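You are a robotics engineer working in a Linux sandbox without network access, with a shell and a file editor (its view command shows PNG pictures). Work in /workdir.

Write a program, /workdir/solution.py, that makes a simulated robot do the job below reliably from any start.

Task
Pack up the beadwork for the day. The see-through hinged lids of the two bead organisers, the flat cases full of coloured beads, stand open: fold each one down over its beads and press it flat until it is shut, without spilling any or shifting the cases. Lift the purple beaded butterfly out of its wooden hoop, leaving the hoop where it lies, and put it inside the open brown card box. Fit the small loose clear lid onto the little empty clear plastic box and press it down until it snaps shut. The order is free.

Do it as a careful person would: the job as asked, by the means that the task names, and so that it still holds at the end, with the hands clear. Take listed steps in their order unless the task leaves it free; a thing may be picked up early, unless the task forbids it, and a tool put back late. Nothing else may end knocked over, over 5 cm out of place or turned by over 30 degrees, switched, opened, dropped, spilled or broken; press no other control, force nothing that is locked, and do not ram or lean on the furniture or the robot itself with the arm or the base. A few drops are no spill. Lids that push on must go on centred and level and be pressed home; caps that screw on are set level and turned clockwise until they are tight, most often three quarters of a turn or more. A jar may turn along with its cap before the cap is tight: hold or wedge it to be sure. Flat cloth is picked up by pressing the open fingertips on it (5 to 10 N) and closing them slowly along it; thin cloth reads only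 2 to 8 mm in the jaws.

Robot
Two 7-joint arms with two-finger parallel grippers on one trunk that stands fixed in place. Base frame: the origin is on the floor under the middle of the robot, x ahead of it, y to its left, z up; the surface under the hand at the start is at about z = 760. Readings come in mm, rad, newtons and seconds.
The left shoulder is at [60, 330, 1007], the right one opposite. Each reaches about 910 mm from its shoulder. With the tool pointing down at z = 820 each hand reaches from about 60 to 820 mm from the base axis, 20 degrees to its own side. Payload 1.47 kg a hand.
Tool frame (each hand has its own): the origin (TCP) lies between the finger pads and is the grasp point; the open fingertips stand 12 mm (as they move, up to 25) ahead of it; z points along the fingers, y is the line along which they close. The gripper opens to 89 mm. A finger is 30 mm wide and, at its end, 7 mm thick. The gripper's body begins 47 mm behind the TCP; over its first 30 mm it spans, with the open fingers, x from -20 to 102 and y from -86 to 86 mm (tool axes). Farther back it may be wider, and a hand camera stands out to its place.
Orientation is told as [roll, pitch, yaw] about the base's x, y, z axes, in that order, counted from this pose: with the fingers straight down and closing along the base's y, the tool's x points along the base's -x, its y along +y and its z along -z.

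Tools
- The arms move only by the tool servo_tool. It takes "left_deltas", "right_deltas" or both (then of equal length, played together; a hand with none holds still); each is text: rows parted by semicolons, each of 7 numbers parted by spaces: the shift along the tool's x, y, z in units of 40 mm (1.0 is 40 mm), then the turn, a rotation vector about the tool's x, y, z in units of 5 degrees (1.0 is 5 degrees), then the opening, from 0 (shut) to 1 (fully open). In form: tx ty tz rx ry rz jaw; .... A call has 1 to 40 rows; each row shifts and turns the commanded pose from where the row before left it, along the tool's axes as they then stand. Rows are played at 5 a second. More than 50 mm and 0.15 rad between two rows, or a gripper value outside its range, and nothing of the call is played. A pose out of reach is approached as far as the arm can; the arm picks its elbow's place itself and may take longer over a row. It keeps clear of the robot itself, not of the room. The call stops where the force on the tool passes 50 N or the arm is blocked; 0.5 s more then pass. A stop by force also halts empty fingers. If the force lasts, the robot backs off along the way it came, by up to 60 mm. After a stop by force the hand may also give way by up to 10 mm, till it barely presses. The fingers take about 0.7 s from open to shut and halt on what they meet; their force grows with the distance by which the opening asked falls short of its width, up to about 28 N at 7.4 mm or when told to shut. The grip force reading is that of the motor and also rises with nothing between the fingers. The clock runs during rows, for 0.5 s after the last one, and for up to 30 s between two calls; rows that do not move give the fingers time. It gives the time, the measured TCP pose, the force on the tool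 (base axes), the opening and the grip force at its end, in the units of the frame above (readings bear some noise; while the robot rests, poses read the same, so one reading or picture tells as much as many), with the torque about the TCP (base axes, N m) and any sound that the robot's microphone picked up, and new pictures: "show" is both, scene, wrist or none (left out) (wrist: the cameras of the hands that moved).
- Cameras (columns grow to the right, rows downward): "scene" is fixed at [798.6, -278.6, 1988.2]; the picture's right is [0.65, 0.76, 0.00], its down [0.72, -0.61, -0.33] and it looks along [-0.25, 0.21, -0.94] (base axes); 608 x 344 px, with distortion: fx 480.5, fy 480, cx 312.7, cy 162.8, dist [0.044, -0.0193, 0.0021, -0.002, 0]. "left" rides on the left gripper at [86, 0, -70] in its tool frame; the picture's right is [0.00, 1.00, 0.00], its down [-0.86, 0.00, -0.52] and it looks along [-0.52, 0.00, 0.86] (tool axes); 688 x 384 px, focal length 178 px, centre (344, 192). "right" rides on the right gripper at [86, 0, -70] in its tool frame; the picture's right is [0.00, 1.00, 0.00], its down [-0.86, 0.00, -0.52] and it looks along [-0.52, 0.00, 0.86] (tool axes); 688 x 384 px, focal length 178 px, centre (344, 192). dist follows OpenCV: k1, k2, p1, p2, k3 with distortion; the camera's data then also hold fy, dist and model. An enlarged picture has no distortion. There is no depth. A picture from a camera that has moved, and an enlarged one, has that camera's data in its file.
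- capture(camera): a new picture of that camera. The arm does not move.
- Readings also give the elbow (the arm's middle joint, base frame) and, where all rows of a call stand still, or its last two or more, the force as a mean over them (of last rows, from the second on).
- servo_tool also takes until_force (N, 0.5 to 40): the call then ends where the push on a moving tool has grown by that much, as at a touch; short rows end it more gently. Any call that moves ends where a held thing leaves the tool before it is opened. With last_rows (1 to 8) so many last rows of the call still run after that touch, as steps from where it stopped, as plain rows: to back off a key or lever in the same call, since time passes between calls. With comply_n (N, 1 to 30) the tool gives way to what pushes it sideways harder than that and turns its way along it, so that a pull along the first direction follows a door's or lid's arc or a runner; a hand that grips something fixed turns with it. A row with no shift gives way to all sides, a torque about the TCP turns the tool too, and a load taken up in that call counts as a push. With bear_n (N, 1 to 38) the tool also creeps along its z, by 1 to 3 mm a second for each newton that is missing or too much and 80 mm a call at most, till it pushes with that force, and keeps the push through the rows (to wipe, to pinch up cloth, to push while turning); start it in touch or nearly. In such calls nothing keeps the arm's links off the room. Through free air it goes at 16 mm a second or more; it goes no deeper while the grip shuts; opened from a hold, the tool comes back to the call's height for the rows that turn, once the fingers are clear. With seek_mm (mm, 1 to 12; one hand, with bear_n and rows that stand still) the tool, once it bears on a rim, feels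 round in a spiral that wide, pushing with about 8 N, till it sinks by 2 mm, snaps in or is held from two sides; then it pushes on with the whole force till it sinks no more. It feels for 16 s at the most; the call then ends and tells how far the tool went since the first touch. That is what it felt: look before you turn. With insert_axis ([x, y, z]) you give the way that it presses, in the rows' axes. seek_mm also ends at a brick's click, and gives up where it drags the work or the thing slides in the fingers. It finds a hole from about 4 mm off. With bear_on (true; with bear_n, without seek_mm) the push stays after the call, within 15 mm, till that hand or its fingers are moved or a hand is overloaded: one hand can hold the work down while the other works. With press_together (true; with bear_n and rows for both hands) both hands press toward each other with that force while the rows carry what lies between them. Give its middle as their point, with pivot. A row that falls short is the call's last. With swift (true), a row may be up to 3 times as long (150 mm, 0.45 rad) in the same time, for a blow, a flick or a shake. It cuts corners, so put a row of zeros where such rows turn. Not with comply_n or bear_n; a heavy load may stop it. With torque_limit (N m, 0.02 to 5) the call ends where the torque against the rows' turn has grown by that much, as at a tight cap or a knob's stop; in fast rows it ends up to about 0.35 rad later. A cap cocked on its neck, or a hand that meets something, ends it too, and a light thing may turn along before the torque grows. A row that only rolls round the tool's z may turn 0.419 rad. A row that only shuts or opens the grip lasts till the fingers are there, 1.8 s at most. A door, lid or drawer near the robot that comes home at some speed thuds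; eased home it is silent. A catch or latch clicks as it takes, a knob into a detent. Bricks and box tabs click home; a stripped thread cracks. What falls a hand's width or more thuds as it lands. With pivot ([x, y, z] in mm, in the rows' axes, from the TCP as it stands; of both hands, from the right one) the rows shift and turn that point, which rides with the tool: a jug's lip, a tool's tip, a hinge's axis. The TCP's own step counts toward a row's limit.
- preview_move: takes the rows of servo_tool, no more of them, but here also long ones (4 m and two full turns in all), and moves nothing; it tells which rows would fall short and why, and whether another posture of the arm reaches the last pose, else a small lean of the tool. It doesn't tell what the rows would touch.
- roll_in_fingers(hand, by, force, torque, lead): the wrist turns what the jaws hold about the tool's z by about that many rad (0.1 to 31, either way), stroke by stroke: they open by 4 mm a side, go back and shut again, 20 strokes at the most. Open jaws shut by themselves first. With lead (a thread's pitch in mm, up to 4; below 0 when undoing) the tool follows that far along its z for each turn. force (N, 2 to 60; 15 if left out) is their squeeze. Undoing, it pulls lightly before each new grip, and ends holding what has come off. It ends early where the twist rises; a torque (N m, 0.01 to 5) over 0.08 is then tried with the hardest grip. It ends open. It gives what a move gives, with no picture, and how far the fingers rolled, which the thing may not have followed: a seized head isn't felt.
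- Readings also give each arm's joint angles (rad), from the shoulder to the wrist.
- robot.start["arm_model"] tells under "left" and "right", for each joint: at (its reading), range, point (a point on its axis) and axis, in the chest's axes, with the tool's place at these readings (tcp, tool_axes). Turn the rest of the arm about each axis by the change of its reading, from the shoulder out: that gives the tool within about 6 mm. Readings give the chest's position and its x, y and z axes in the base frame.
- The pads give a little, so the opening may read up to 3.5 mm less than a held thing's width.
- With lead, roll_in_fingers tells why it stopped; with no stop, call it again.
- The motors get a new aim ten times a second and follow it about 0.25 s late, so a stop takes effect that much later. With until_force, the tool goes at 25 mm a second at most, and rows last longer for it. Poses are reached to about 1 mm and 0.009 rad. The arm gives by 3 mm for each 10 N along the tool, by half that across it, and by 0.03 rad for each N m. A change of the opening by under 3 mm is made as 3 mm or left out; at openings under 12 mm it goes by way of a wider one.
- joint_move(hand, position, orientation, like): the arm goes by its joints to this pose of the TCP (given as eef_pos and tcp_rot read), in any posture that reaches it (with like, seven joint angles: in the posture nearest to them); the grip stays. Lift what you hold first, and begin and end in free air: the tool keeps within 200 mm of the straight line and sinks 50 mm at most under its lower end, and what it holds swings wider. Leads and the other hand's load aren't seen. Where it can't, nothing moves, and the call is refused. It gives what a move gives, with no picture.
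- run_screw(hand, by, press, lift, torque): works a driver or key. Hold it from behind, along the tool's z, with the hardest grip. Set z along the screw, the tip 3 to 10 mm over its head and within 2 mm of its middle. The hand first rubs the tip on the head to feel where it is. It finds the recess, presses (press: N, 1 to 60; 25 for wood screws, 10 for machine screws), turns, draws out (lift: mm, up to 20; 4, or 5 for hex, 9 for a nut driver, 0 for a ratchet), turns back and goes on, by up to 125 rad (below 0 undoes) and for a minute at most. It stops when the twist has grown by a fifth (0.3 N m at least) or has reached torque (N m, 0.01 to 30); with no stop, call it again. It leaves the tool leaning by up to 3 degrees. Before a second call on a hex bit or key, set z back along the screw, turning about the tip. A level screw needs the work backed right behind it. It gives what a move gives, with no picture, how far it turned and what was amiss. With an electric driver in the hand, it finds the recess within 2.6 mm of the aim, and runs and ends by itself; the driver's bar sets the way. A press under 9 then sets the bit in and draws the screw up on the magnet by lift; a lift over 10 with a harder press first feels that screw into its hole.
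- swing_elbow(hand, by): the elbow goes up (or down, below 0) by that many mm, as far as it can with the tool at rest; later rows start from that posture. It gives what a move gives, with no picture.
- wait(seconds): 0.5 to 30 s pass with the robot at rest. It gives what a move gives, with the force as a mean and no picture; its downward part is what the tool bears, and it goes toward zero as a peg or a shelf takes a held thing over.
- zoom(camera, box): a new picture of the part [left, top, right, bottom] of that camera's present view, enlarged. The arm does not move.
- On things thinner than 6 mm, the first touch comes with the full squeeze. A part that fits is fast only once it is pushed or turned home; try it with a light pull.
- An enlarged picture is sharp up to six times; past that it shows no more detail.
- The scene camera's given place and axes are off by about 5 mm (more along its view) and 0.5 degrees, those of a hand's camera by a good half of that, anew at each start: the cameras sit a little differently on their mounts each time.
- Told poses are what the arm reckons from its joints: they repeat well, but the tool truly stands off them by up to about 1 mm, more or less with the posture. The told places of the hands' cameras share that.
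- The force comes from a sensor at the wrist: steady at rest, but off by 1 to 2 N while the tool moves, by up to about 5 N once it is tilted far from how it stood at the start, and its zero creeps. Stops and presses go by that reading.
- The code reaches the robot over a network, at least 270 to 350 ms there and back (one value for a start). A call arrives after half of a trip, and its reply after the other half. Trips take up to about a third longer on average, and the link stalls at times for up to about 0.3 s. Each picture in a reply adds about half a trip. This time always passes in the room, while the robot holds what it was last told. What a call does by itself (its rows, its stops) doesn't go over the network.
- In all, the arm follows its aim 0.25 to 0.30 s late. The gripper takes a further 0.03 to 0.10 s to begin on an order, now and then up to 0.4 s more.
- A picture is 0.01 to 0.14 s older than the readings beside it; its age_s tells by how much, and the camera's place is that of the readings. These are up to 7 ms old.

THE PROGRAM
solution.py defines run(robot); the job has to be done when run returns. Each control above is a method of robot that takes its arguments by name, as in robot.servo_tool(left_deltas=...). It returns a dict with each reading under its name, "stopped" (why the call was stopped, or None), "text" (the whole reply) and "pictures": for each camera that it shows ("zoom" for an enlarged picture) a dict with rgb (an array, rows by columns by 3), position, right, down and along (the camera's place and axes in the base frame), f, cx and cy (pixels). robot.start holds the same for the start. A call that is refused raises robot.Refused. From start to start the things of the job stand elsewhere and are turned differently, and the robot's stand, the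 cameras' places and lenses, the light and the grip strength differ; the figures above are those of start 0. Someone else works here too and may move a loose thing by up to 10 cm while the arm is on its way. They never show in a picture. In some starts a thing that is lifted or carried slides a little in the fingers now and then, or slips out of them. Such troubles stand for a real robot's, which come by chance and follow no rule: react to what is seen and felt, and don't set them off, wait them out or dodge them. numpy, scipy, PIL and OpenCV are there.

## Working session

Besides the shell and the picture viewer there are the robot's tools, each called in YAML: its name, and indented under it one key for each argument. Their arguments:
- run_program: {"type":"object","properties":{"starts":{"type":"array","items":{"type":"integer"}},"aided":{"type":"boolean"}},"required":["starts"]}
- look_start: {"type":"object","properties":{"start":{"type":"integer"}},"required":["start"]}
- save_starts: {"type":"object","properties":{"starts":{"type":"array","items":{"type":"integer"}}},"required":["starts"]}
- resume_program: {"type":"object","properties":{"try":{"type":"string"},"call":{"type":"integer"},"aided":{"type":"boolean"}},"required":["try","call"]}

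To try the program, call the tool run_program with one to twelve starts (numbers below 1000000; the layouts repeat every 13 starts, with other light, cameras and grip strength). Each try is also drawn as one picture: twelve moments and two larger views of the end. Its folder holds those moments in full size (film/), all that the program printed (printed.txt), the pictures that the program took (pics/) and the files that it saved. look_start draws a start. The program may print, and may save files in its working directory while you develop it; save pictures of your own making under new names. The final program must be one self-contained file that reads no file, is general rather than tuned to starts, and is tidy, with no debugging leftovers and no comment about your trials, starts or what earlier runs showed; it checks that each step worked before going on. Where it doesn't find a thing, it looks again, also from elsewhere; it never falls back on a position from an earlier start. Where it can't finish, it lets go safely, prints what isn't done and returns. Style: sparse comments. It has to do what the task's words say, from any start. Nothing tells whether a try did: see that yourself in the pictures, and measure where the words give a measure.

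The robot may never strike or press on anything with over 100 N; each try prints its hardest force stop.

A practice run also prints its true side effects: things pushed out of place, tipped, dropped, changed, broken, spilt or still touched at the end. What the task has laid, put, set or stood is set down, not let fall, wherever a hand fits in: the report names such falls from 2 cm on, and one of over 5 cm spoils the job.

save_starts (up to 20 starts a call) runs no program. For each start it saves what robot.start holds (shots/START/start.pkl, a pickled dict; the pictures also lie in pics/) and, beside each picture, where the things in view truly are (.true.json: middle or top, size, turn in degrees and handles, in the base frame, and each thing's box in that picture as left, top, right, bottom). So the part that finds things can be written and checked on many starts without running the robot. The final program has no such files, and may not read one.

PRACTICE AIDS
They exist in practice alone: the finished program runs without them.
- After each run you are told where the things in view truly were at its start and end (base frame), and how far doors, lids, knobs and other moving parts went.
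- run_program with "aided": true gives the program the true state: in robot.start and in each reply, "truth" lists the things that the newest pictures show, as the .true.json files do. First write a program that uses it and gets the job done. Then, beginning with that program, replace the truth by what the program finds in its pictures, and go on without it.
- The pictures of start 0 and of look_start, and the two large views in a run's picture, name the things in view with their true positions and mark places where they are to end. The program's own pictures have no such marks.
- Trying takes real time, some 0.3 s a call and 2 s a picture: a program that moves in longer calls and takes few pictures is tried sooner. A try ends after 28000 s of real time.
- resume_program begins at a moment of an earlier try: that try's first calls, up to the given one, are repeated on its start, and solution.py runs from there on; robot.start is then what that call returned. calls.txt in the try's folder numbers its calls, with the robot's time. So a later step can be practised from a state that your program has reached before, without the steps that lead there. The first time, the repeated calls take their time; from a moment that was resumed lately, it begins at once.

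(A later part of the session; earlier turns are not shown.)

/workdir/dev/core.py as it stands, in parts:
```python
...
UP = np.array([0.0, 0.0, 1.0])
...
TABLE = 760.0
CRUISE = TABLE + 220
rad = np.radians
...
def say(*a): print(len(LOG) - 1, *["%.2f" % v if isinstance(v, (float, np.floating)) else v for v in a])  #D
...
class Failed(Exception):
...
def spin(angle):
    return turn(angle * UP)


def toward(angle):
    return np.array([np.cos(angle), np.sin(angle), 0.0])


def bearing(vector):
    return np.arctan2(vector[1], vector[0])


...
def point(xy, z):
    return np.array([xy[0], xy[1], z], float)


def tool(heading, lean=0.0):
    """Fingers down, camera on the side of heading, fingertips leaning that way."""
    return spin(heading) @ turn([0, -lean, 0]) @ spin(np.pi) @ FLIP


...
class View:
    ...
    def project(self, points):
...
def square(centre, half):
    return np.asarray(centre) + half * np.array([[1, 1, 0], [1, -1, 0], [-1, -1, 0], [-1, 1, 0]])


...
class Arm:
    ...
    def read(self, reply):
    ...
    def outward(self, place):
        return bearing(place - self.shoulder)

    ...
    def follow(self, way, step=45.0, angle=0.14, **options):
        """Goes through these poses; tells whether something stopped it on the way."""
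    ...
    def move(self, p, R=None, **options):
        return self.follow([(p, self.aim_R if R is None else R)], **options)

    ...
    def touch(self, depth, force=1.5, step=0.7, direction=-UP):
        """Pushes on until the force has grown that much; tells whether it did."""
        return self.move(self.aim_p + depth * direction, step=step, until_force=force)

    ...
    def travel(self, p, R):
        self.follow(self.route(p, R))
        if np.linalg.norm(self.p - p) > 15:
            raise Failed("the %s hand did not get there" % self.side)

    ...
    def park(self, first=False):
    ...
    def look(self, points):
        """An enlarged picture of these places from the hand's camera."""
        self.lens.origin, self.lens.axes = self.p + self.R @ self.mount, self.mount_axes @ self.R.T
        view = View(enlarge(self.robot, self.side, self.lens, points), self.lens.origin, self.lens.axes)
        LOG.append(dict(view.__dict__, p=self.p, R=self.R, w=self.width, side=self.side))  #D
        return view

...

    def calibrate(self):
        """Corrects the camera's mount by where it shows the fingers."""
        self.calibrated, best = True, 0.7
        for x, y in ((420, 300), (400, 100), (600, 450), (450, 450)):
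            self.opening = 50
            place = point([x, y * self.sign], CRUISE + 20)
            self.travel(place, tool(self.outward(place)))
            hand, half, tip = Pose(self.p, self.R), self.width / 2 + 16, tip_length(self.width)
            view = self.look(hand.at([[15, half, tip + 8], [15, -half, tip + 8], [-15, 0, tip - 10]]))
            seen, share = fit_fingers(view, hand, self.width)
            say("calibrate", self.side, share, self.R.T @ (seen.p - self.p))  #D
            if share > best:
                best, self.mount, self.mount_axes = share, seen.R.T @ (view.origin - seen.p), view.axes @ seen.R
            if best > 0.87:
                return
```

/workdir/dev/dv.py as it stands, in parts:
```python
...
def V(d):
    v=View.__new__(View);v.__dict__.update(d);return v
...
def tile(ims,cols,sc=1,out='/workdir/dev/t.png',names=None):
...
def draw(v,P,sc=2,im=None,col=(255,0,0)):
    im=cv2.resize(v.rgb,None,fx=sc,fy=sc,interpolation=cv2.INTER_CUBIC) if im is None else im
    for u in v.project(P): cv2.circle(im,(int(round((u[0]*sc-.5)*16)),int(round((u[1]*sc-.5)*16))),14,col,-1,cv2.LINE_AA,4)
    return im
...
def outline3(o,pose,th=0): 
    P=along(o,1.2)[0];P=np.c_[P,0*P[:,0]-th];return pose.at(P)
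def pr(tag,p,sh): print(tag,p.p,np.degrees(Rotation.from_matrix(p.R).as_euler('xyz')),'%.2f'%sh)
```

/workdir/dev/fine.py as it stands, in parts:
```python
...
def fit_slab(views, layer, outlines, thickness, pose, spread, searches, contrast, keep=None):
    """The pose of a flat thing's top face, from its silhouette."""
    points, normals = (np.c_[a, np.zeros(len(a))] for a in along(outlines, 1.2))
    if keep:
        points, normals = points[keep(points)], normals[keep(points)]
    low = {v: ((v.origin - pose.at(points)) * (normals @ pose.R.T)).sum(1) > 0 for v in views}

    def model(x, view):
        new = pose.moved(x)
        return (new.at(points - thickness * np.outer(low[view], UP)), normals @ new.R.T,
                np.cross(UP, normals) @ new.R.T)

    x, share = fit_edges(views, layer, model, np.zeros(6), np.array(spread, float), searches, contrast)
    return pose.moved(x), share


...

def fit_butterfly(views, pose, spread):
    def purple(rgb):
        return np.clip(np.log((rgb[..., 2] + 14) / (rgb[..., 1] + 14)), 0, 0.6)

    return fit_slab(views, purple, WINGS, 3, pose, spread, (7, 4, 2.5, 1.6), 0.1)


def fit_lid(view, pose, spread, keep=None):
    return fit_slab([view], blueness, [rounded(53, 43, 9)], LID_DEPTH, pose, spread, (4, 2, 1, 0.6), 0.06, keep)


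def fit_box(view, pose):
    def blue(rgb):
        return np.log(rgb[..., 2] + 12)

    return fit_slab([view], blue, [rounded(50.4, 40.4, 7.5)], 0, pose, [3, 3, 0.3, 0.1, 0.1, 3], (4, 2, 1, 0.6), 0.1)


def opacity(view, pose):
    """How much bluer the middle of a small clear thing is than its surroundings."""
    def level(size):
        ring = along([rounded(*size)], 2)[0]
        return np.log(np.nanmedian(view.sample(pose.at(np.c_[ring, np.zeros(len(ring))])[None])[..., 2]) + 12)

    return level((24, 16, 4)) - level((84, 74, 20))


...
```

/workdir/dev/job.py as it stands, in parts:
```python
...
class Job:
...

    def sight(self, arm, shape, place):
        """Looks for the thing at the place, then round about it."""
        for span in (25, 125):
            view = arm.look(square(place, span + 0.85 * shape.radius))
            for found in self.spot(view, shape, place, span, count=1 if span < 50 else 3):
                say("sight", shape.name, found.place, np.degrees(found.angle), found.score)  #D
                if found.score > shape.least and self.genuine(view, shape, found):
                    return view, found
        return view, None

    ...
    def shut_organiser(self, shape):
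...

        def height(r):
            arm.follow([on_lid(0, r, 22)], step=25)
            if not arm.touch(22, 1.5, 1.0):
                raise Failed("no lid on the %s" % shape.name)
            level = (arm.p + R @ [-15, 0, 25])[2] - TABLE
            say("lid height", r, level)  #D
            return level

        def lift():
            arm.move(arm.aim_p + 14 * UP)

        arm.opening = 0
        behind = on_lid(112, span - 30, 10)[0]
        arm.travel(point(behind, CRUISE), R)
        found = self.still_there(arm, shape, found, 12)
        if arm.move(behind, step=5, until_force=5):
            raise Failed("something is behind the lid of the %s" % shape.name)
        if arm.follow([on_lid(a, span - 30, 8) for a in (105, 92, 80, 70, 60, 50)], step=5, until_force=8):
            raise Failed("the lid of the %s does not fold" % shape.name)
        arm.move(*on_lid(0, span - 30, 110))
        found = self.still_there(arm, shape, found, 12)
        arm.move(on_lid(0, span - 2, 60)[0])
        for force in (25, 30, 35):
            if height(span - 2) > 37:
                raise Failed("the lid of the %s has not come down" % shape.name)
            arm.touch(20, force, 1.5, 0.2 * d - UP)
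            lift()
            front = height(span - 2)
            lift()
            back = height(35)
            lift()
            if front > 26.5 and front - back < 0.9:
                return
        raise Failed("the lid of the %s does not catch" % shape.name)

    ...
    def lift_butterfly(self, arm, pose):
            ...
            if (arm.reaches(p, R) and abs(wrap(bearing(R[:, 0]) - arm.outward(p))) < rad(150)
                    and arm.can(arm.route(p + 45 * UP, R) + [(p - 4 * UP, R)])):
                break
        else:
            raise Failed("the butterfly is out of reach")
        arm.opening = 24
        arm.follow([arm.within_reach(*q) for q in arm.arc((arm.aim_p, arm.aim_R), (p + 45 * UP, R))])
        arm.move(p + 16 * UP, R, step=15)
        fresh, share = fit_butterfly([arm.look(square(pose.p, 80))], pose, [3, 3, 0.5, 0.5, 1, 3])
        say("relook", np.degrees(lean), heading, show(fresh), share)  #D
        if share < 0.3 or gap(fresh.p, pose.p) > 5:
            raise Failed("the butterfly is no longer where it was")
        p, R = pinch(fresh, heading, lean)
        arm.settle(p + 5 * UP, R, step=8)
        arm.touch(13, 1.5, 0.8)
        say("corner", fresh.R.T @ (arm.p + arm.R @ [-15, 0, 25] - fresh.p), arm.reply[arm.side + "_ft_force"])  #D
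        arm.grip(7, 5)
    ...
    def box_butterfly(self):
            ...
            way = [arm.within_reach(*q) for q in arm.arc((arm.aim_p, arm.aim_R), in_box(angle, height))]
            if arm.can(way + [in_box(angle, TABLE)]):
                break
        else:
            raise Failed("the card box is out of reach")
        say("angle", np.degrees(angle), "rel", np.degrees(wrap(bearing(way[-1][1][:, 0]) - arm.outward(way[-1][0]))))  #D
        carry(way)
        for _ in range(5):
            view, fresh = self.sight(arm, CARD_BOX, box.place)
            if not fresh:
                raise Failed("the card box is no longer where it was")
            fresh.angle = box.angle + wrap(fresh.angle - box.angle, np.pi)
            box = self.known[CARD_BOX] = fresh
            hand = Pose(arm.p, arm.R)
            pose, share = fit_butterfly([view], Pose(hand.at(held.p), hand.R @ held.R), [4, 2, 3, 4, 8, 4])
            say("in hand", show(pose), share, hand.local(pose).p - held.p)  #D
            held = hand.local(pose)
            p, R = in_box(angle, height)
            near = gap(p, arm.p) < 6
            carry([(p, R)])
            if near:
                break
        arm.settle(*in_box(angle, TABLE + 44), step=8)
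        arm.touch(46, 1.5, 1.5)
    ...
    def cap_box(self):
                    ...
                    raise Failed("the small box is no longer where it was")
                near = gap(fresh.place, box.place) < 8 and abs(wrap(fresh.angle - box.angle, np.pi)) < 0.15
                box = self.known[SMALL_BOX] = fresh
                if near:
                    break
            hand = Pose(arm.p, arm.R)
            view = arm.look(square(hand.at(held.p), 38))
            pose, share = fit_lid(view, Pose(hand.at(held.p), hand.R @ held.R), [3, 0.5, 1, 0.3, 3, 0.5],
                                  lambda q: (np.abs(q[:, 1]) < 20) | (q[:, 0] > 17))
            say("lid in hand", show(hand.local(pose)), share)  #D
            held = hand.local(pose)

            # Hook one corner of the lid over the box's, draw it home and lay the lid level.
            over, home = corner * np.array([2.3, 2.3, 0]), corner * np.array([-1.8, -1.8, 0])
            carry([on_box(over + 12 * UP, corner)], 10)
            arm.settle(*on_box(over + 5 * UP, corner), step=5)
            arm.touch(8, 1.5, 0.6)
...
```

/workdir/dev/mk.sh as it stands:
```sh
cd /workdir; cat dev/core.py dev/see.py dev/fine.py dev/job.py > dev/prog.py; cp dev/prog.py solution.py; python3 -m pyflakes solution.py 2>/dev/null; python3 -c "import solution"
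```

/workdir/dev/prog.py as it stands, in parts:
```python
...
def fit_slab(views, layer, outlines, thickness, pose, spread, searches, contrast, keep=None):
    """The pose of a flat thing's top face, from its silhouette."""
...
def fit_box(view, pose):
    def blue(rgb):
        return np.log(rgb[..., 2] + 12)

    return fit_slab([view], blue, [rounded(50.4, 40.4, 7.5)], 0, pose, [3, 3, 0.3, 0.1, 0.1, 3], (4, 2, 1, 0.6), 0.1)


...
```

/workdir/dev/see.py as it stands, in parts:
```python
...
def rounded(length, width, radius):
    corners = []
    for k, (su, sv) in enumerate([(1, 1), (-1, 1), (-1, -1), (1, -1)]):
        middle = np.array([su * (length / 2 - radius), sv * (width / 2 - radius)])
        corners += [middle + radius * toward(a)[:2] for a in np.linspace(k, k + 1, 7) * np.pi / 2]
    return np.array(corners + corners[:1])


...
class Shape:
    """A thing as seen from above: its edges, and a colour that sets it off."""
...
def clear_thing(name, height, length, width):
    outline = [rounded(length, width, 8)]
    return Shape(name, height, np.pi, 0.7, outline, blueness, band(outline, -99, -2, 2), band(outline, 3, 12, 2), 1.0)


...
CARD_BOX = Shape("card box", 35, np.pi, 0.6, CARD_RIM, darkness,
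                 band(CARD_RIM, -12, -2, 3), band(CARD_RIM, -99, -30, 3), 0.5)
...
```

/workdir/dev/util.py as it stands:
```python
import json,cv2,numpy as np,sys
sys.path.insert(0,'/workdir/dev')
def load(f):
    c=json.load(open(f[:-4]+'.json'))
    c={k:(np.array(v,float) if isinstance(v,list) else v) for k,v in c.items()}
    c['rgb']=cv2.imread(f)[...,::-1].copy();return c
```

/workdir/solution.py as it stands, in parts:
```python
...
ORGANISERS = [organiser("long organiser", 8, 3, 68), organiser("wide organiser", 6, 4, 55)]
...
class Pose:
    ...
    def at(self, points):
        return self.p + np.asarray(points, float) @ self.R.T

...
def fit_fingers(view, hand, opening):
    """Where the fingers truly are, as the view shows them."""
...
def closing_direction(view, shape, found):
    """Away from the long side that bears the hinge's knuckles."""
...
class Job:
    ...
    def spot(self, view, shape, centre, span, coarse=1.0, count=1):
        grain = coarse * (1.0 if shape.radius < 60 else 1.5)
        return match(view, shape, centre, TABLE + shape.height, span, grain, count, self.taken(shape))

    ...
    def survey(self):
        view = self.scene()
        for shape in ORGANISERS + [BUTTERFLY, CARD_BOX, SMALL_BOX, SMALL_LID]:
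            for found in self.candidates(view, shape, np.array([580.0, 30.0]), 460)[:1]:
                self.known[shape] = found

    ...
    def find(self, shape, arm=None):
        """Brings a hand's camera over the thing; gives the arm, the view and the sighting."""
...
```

View /workdir/runs/021_start2/film.png

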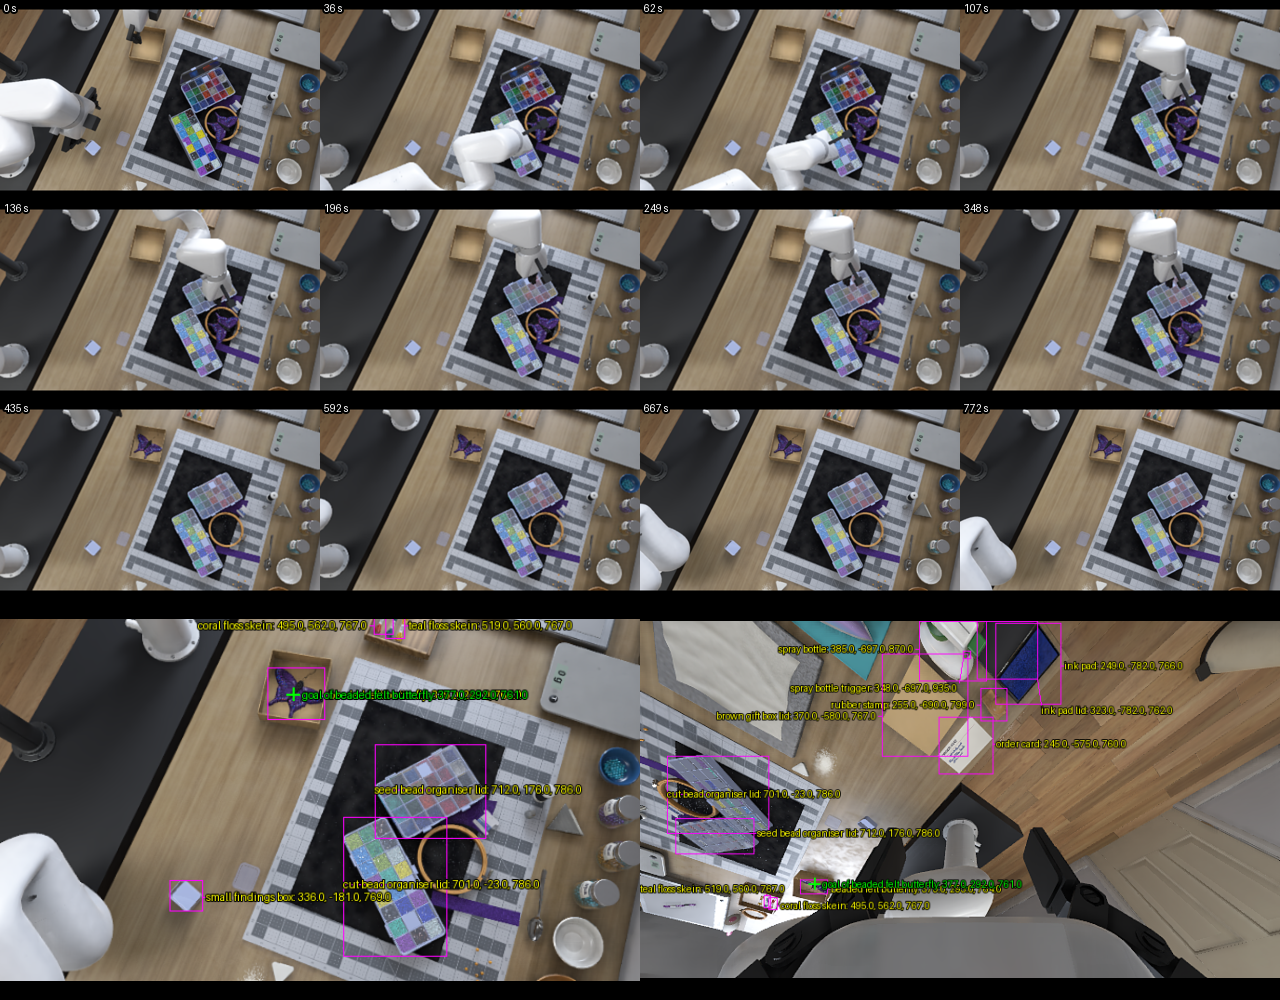

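```bash
cd /workdir/dev; cat >> dv.py <<'E'
def L(run): return pickle.load(open(glob.glob(f'/workdir/runs/{run}*/log.pkl')[0],'rb'))
def LV(run,idx,cols=3,sc=.8):
    g=L(run);tile([g[i]['rgb'] for i in idx],cols,sc,names=idx);return g
E
python3 -c "
from dv import *
LV('021',[0,4,5,6,2,3,18,20,21,22,23,26])"
```

```text
(no output)
```

View /workdir/dev/t.png

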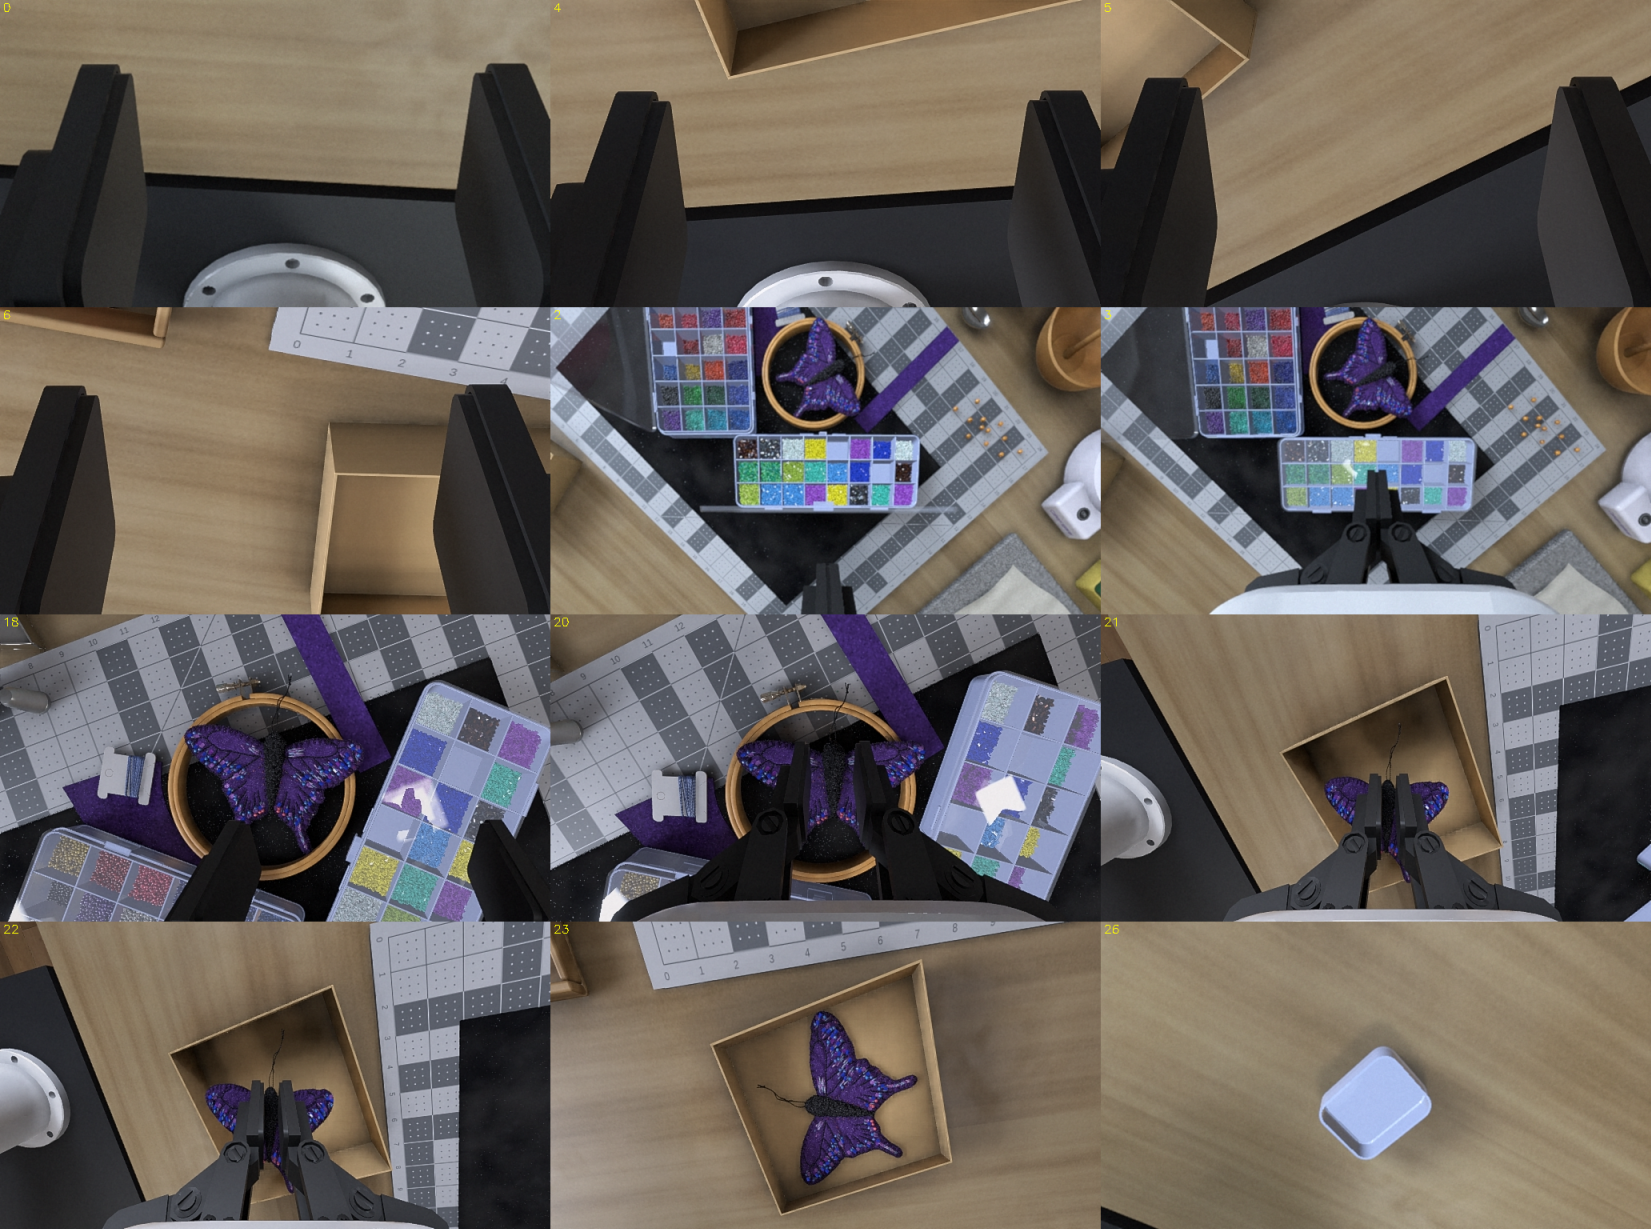

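```bash
cd /workdir/dev; python3 - <<'E'
s=open('core.py').read()
a=s.index('    def calibrate(self):')
s=s[:a]+'''    def calibrate(self):
        """Corrects the camera's mount by where it shows the dark fingers against the table."""
        self.calibrated, self.opening = True, 50
        brightest, best = 0, (0.8, self.mount, self.mount_axes)
        for x, y in ((580, 420), (560, 250), (520, 60), (640, 340)):
            place = point([x, y * self.sign], CRUISE)
            self.travel(place, tool(self.outward(place)))
            hand = Pose(self.p, self.R)
            view = self.look(hand.at([[15, 41, 31], [15, -41, 31], [-15, 0, 13]]))
            view.rgb = brightest = np.maximum(brightest, view.rgb)
            seen, share = fit_fingers(view, hand, self.width)
            say("calibrate", self.side, share, self.R.T @ (seen.p - self.p))  #D
            if share > best[0]:
                best = share, seen.R.T @ (view.origin - seen.p), view.axes @ seen.R
            if share > 0.96:
                break
        _, self.mount, self.mount_axes = best
'''
open('core.py','w').write(s)
E
sh mk.sh; cat >> ../solution.py <<'E'

def run(robot):
    j=Job(robot)
    for a in j.arms: a.park(first=True)
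    j.survey()
    for shape in ORGANISERS:
        arm,view,found=j.find(shape)
        d = closing_direction(view, shape, found)
        R, span = tool(bearing(d), rad(25)), shape.width + 6
        def on_lid(degrees, r, clear):
            a = rad(degrees)
            up, out = np.cos(a) * d + np.sin(a) * UP, np.cos(a) * UP - np.sin(a) * d
            hinge = point(found.place - (shape.width / 2 + 3) * d, TABLE + 21)
            return hinge + r * up + (clear + 15 * abs(out @ R[:, 0])) * out - 25 * R[:, 2], R
        arm.opening=0;behind = on_lid(112, span - 30, 10)[0]
        arm.travel(point(behind, CRUISE), R);arm.move(behind)
        arm.follow([on_lid(a, span - 30, 8) for a in (105, 92, 80, 70, 60, 50)], step=8)
        def where():
            arm.move(*on_lid(0, span - 50, 110));return j.spot(arm.look(square(found.place,130)),shape,found.place,20)[0].place
        p0=where()
        for so,sd,step in [(0,0,1.5),(0,0,1.5),(-.15,0,1.5),(-.3,0,1.5),(0,0,.7),(-.15,0,.7),(0,-.15,1.5)]:
            arm.move(*on_lid(0,span-2,14));arm.touch(22,1.5,1.0);a=arm.p.copy()
            arm.touch(20,24,step,so*toward(arm.outward(arm.p))+sd*d-UP);b=arm.p.copy();f=arm.reply[arm.side+'_ft_force']
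            arm.move(arm.aim_p+14*UP);c=arm.p.copy()
            p1=where();print(so,sd,step,'press',b-a,f,'lift',c-b,'drag',p1-p0);p0=p1
E
```

```text
(no output)
```

run_program:
  starts: [2]

```text
start 2: the program ran to its end; ended at 252 s after 120 calls; force stops 0; side effects: none; picture: runs/022_start2/film.png
truly, at the start (base frame, mm): cut bead organiser lid middle [659.0, -63.0, 831.0], turned to 91.0 degrees (shut 0.0, open 180.0); seed bead organiser lid middle [626.0, 239.0, 846.0], turned to 91.0 degrees (shut 0.0, open 180.0); beaded felt butterfly middle [778.0, 65.0, 777.0], turned -90.0 degrees; brown gift box top [377.0, 292.0, 761.0], turned -80.0 degrees; small findings box middle [336.0, -181.0, 769.0], turned -19.0 degrees; small findings box lid middle [430.0, -110.0, 763.0], turned -90.0 degrees; brown gift box middle [377.0, 292.0, 777.0], turned -80.0 degrees; tailor's chalk middle [562.0, -244.0, 763.0], turned -55.0 degrees; seed bead organiser middle [679.0, 190.0, 775.0], turned 47.0 degrees; black felt sheet middle [674.0, 102.0, 764.0], turned -90.0 degrees; cut bead organiser middle [698.0, -22.0, 775.0], turned 137.0 degrees
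truly, at the end (base frame, mm): cut bead organiser lid middle [702.0, -21.0, 786.0], turned to -0.0 degrees (shut 0.0, open 180.0); seed bead organiser lid middle [685.0, 189.0, 786.0], turned to -0.0 degrees (shut 0.0, open 180.0); beaded felt butterfly middle [782.0, 65.0, 777.0], turned -90.0 degrees; brown gift box top [377.0, 292.0, 761.0], turned -80.0 degrees; small findings box middle [336.0, -181.0, 769.0], turned -19.0 degrees; seed bead organiser middle [686.0, 189.0, 775.0], turned 48.0 degrees; black felt sheet middle [677.0, 103.0, 764.0], turned -90.0 degrees; grid mat middle [708.0, 100.0, 761.0], turned -90.0 degrees; purple felt offcut middle [770.0, 175.0, 765.0], turned -89.0 degrees; blue floss bobbin middle [810.0, 169.0, 767.0], turned -28.0 degrees; embroidery hoop inner ring middle [775.0, 82.0, 769.0], turned -93.0 degrees; embroidery hoop outer ring middle [781.0, 81.0, 769.0], turned -93.0 degrees; spray bottle trigger middle [348.0, -697.0, 935.0], turned to -0.0 degrees (shut 0.0, open 20.0); embroidery hoop thumbscrew middle [852.0, 88.0, 769.0], turned to 0.0 degrees (shut 0.0, open 1440.0); cut bead organiser middle [703.0, -20.0, 775.0], turned 137.0 degrees; thimble middle [914.0, 205.0, 773.0], turned -90.0 degrees
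truly, parts that move: cut bead organiser lid turns from 0 (shut) to 180 (open) degrees: 91 at the start, -0 to 91 on the way, -0 at the end; seed bead organiser lid turns from 0 (shut) to 180 (open) degrees: 91 at the start, -0 to 91 on the way, -0 at the end; ink pad lid turns from 0 (shut) to 180 (open) degrees: 180 at the start, 180 to 180 on the way, 180 at the end; iron heat dial turns from 0 (shut) to 270 (open) degrees: 0 at the start, 0 to 0 on the way, 0 at the end; hand vacuum power button slides from 0 (shut) to 2 (open) mm: -0 at the start, -0 to -0 on the way, -0 at the end; embroidery hoop thumbscrew turns from 0 (shut) to 1440 (open) degrees: -0 at the start, -0 to -0 on the way, 0 at the end; spinner turntable turns from 0 (shut) to 360 (open) degrees: 0 at the start, 0 to 0 on the way, 0 at the end; kitchen scale tare button slides from 0 (shut) to 2 (open) mm: -0 at the start, -0 to -0 on the way, -0 at the end
-1 candidates long organiser [698.2 -20.6] 0.83 [712.4 204.4] 0.55
-1 candidates wide organiser [680.4 193.3] 0.82
-1 candidates butterfly [786.1  71.1] 1.44 [777.8 -24.7] 0.76
-1 candidates card box [383.2 294.9] 0.99 [878.8 191.6] 0.76 [866.  -63.8] 0.73 [879.  73.] 0.71
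-1 candidates small box [ 337.5 -175.3] 1.37 [ 434. -105.] 1.13 [1043.7  350.4] 1.06
-1 candidates small lid [ 431.5 -105.3] 1.12 [ 333.5 -176. ] 1.40
0 calibrate right 0.92 [-2.1  4.   5.4]
1 calibrate right 0.92 [-2.   4.   5.4]
2 calibrate right 0.92 [-2.1  4.   5.4]
3 calibrate right 0.92 [-2.   4.   5.4]
4 sight long organiser [695.7 -22.  783. ] 136.75 0.93
4 knuckles -0.01 0.74 [-0.7 -0.7  0. ]
0 0 1.5 press [ 0.9  0.5 -2.9] [-9.1, -4.8, 19.8] lift [0.3 0.1 0.3] drag [0.7 0.7 0. ]
0 0 1.5 press [1.1 0.4 0.3] [-0.4, 0.6, 2.0] lift [-0.9 -0.6 12. ] drag [1.2 0.1 0. ]
-0.15 0 1.5 press [ 0.1  0.  -0.4] [-6.7, -3.2, 22.1] lift [ 0.  -0.1  0.3] drag [-0.1  0.9  0. ]
-0.3 0 1.5 press [-0.7 -0.1 -0.5] [-0.4, 0.1, 19.1] lift [-2.3 -1.6  0.6] drag [ 0.7 -0.1  0. ]
0 0 0.7 press [0.9 0.5 0. ] [-0.6, -0.1, 2.0] lift [-1.1 -0.8 12.4] drag [0.2 0.3 0. ]
-0.15 0 0.7 press [-0.3  0.1 -0.5] [-6.4, -1.8, 21.6] lift [ 0.1 -0.1  0.4] drag [1.  0.4 0. ]
0 -0.15 1.5 press [ 0.   0.1 -0.4] [-6.2, -2.8, 20.9] lift [ 0.  -0.2  0.3] drag [-0.1  0.3  0. ]
13 calibrate left 0.87 [-1.2  3.3 -1.7]
14 calibrate left 0.87 [-1.2  3.3 -1.7]
15 calibrate left 0.87 [-1.3  3.3 -1.7]
16 calibrate left 0.87 [-1.3  3.3 -1.7]
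17 sight wide organiser [678.2 192.7 783. ] 47.39 1.00
17 knuckles 0.00 0.84 [-0.7  0.7  0. ]
0 0 1.5 press [ 2.2 -0.4 -1.5] [0.3, 0.0, 0.9] lift [ 0.5 -0.1 13.6] drag [ 3.3 -2.   0. ]
19 heard thud
0 0 1.5 press [ 1.2 -0.3 -3.6] [-8.7, 2.3, 21.4] lift [0.3 0.  0.4] drag [-0.1 -0.1  0. ]
-0.15 0 1.5 press [-0.2 -0.1 -0.5] [-6.1, 1.7, 22.5] lift [-0.1  0.1  0.4] drag [ 0.3 -0.7  0. ]
-0.3 0 1.5 press [-0.5  0.  -0.4] [-1.0, 0.8, 20.9] lift [-2.8  0.5  0.3] drag [0.6 0.4 0. ]
0 0 0.7 press [ 1.1 -0.2  0. ] [0.6, 0.0, 1.4] lift [-1.6  0.4 12.5] drag [ 1.1 -0.3  0. ]
-0.15 0 0.7 press [0.3 0.4 0. ] [0.4, -0.4, 1.7] lift [-1.2 -0.3 12.5] drag [-0.  -0.4  0. ]
0 -0.15 1.5 press [0.1 0.1 0. ] [-0.4, 0.3, 2.7] lift [ 0.1  0.  12.8] drag [ 0.6 -0.   0. ]
```

```bash
cd /workdir/dev; cat > t11.py <<'E'
from dv import *
g=L('021');ims=[]
B=[rounded(50.4,40.4,7.5)]
blue=lambda rgb:np.log(rgb[...,2]+12)
for n in [26,28]:
    v=V(g[n]);p0=Pose(np.array([334.7,-180.8,777.5]),spin(rad(161.3)))
    p,sh=fit_box(v,p0);pr('rim',p,sh)
    im=draw(v,outline3(B,p),4);u=(v.project(p.p)*4).astype(int);ims.append(im[u[1]-400:u[1]+400,u[0]-400:u[0]+400])
    for th in (15,17):
      for sz in (0,-1):
        O=[rounded(50.4+sz,40.4+sz,7.5)]
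        p,sh=fit_slab([v],blueness,O,th,p0,[3,3,2,.1,.1,3],(4,2,1,.6),.1);pr(('sil',th,sz),p,sh)
    im=draw(v,outline3(B,p),4);draw(v,outline3(B,p,17),4,im,(0,255,0));ims.append(im[u[1]-400:u[1]+400,u[0]-400:u[0]+400])
tile(ims[:2],2,1)
E
python3 t11.py
```

```text
rim [ 334.56 -180.55  777.91] [  0.01  -0.03 161.25] 0.53
('sil', 15, 0) [ 336.65 -178.92  782.56] [ -0.01   0.   161.3 ] 0.53
('sil', 15, -1) [ 333.21 -181.25  777.19] [ -0.01   0.01 161.24] 0.55
('sil', 17, 0) [ 336.56 -179.34  782.63] [ -0.01   0.01 161.17] 0.68
('sil', 17, -1) [ 337.82 -178.4   786.32] [ -0.02   0.01 161.15] 0.71
rim [ 334.73 -180.89  777.89] [  0.01  -0.03 161.21] 0.54
('sil', 15, 0) [ 336.77 -179.23  782.45] [ -0.01   0.   161.21] 0.51
('sil', 15, -1) [ 333.41 -181.56  777.26] [ -0.01   0.01 161.13] 0.55
('sil', 17, 0) [ 336.73 -179.67  782.68] [ -0.01   0.01 161.15] 0.69
('sil', 17, -1) [ 337.59 -179.06  785.72] [ -0.02   0.01 161.05] 0.63
```

View /workdir/dev/t.png

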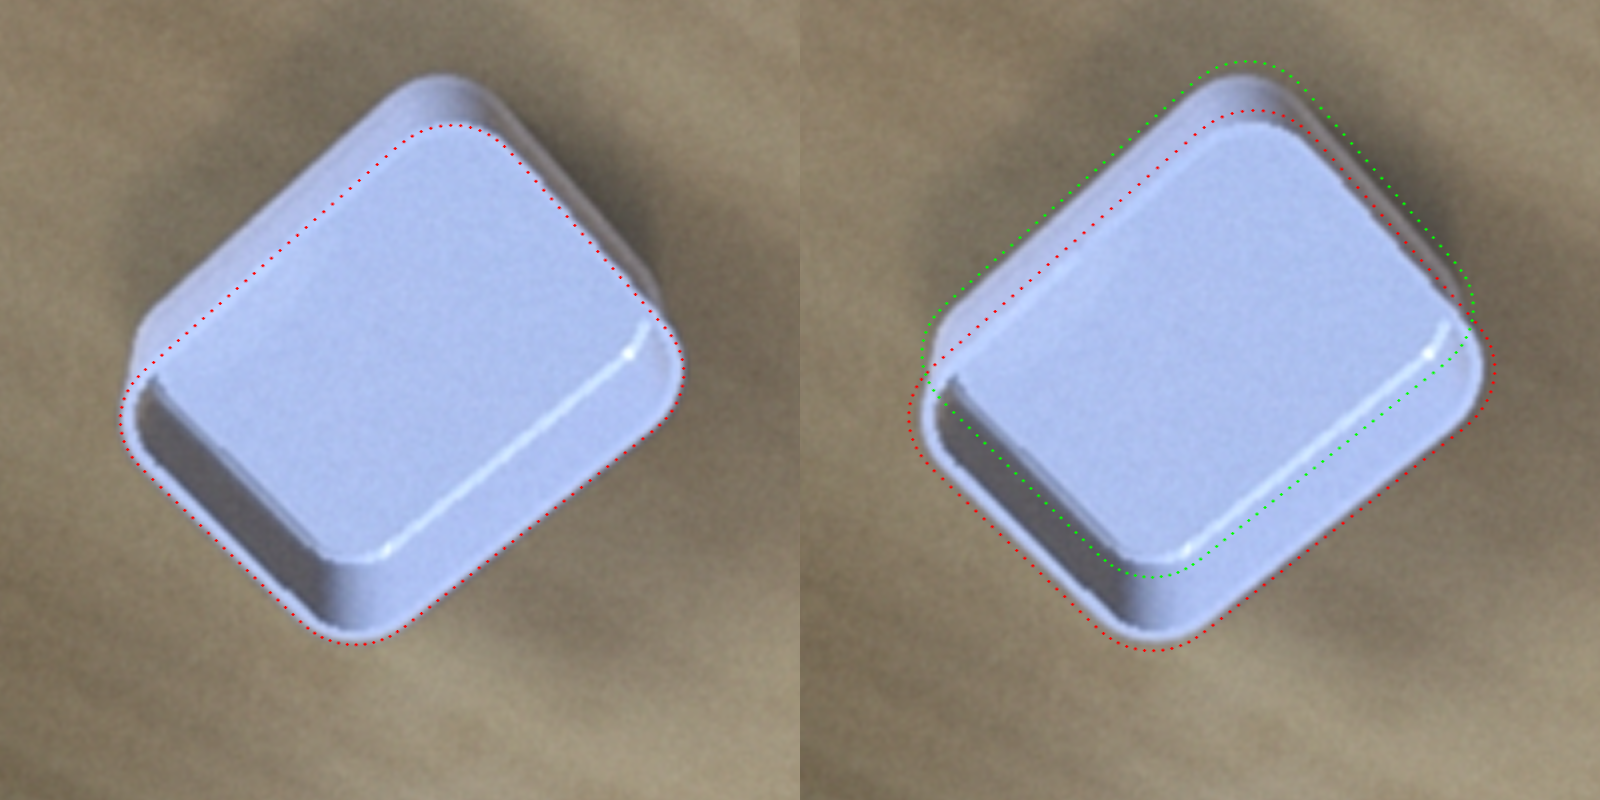

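```bash
cd /workdir/dev; python3 - <<'E'
s=open('fine.py').read()
a=s.index('def fit_box');b=s.index('def opacity')
s=s[:a]+'''def fit_box(view, pose):
    """The rim, first by the stretches that stand against the table."""
    def blue(rgb):
        return np.log(rgb[..., 2] + 12)

    def against_table(points, normals):
        return ((view.origin - pose.at(points)) * (normals @ pose.R.T)).sum(1) < 0

    rim, spread = [rounded(50.4, 40.4, 7.5)], [3, 3, 0.3, 0.1, 0.1, 3]
    rough, share = fit_slab([view], blue, rim, 0, pose, spread, (4, 2, 1, 0.6), 0.1, against_table)
    return fit_slab([view], blue, rim, 0, rough, spread, (1, 0.6), 0.1)[0], share


'''+s[b:]
s=s.replace('''    if keep:
        points, normals = points[keep(points)], normals[keep(points)]
''','''    if keep:
        kept = keep(points, normals)
        points, normals = points[kept], normals[kept]
''')
s=s.replace("def fit_butterfly(views, pose, spread):","def fit_butterfly(views, pose, spread, keep=None):").replace("(7, 4, 2.5, 1.6), 0.1)","(7, 4, 2.5, 1.6), 0.1, keep)")
open('fine.py','w').write(s)
s=open('core.py').read()
s=s.replace('''            seen, share = fit_fingers(view, hand, self.width)
''','''            seen, share = fit_fingers(view, fit_fingers(view, hand, self.width)[0], self.width)
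''').replace("if share > 0.96:","if share > 0.93:")
open('core.py','w').write(s)
s=open('see.py').read()
s=s.replace("Shape(name, height, np.pi, 0.7, outline,","Shape(name, height, np.pi, 0.9, outline,")
open('see.py','w').write(s)
s=open('job.py').read()
s=s.replace("lambda q: (np.abs(q[:, 1]) < 20)","lambda q, _: (np.abs(q[:, 1]) < 20)")
a=s.index("        def height(r):");b=s.index("        arm.opening = 0\n")
s=s[:a]+'''        def height(r, force=0):
            """Feels how high the lid lies there, then presses on it."""
            arm.move(*on_lid(0, r, 18), step=25)
            if not arm.touch(20, 1.5, 1.0):
                raise Failed("no lid on the %s" % shape.name)
            start = arm.p.copy()
            level = (start + R @ [-15, 0, 25])[2] - TABLE
            say("lid height", r, level)  #D
            if force and level < 36:
                # The arm gives outward under load; aiming inward keeps the case from sliding.
                arm.touch(45, force, 1.2, -0.22 * toward(arm.outward(start)) - UP)
                say("pressed", arm.reply["stopped"] is not None, arm.p - start)  #D
            arm.move(start + 12 * UP, step=10)
            return level

'''+s[b:]
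a=s.index("        for force in (25, 30, 35):");b=s.index('        raise Failed("the lid of the %s does not catch"')
s=s[:a]+'''        for force in (28, 36):
            height(span - 2, force)
            front, back = height(span - 2), height(35)
            if 24 < front < back + 0.9:
                return
'''+s[b:]
s=s.replace('''            pose, share = fit_butterfly([view], Pose(hand.at(held.p), hand.R @ held.R), [4, 2, 3, 4, 8, 4])
''','''            pose = Pose(hand.at(held.p), hand.R @ held.R)
            pose, share = fit_butterfly([arm.look(pose.at([[35, 70, 0], [35, -70, 0], [-25, 0, 0]]))], pose,
                                        [3, 1.5, 2, 3, 5, 3], wing_tips)
''')
s=s.replace("fit_butterfly([arm.look(square(pose.p, 80))], pose, [3, 3, 0.5, 0.5, 1, 3])","fit_butterfly([arm.look(pose.at([[35, 70, 0], [35, -70, 0], [-45, 0, 0]]))], pose,\n                                     [3, 3, 0.5, 0.5, 1, 3])")
s=s.replace('''    def sight(self, arm, shape, place):''','''    def sight(self, arm, shape, place, leniency=1.0):''').replace("found.score > shape.least and","found.score > leniency * shape.least and")
s=s.replace("self.sight(arm, CARD_BOX, box.place)","self.sight(arm, CARD_BOX, box.place, 0.65)")
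open('job.py','w').write(s)
s=open('fine.py').read()
s=s.replace('''def fit_lid(''','''def wing_tips(points, _):
    return (np.abs(points[:, 1]) > 33) & (points[:, 0] > -8)


def fit_lid(''')
open('fine.py','w').write(s)
E
sh mk.sh
```

```text
(no output)
```

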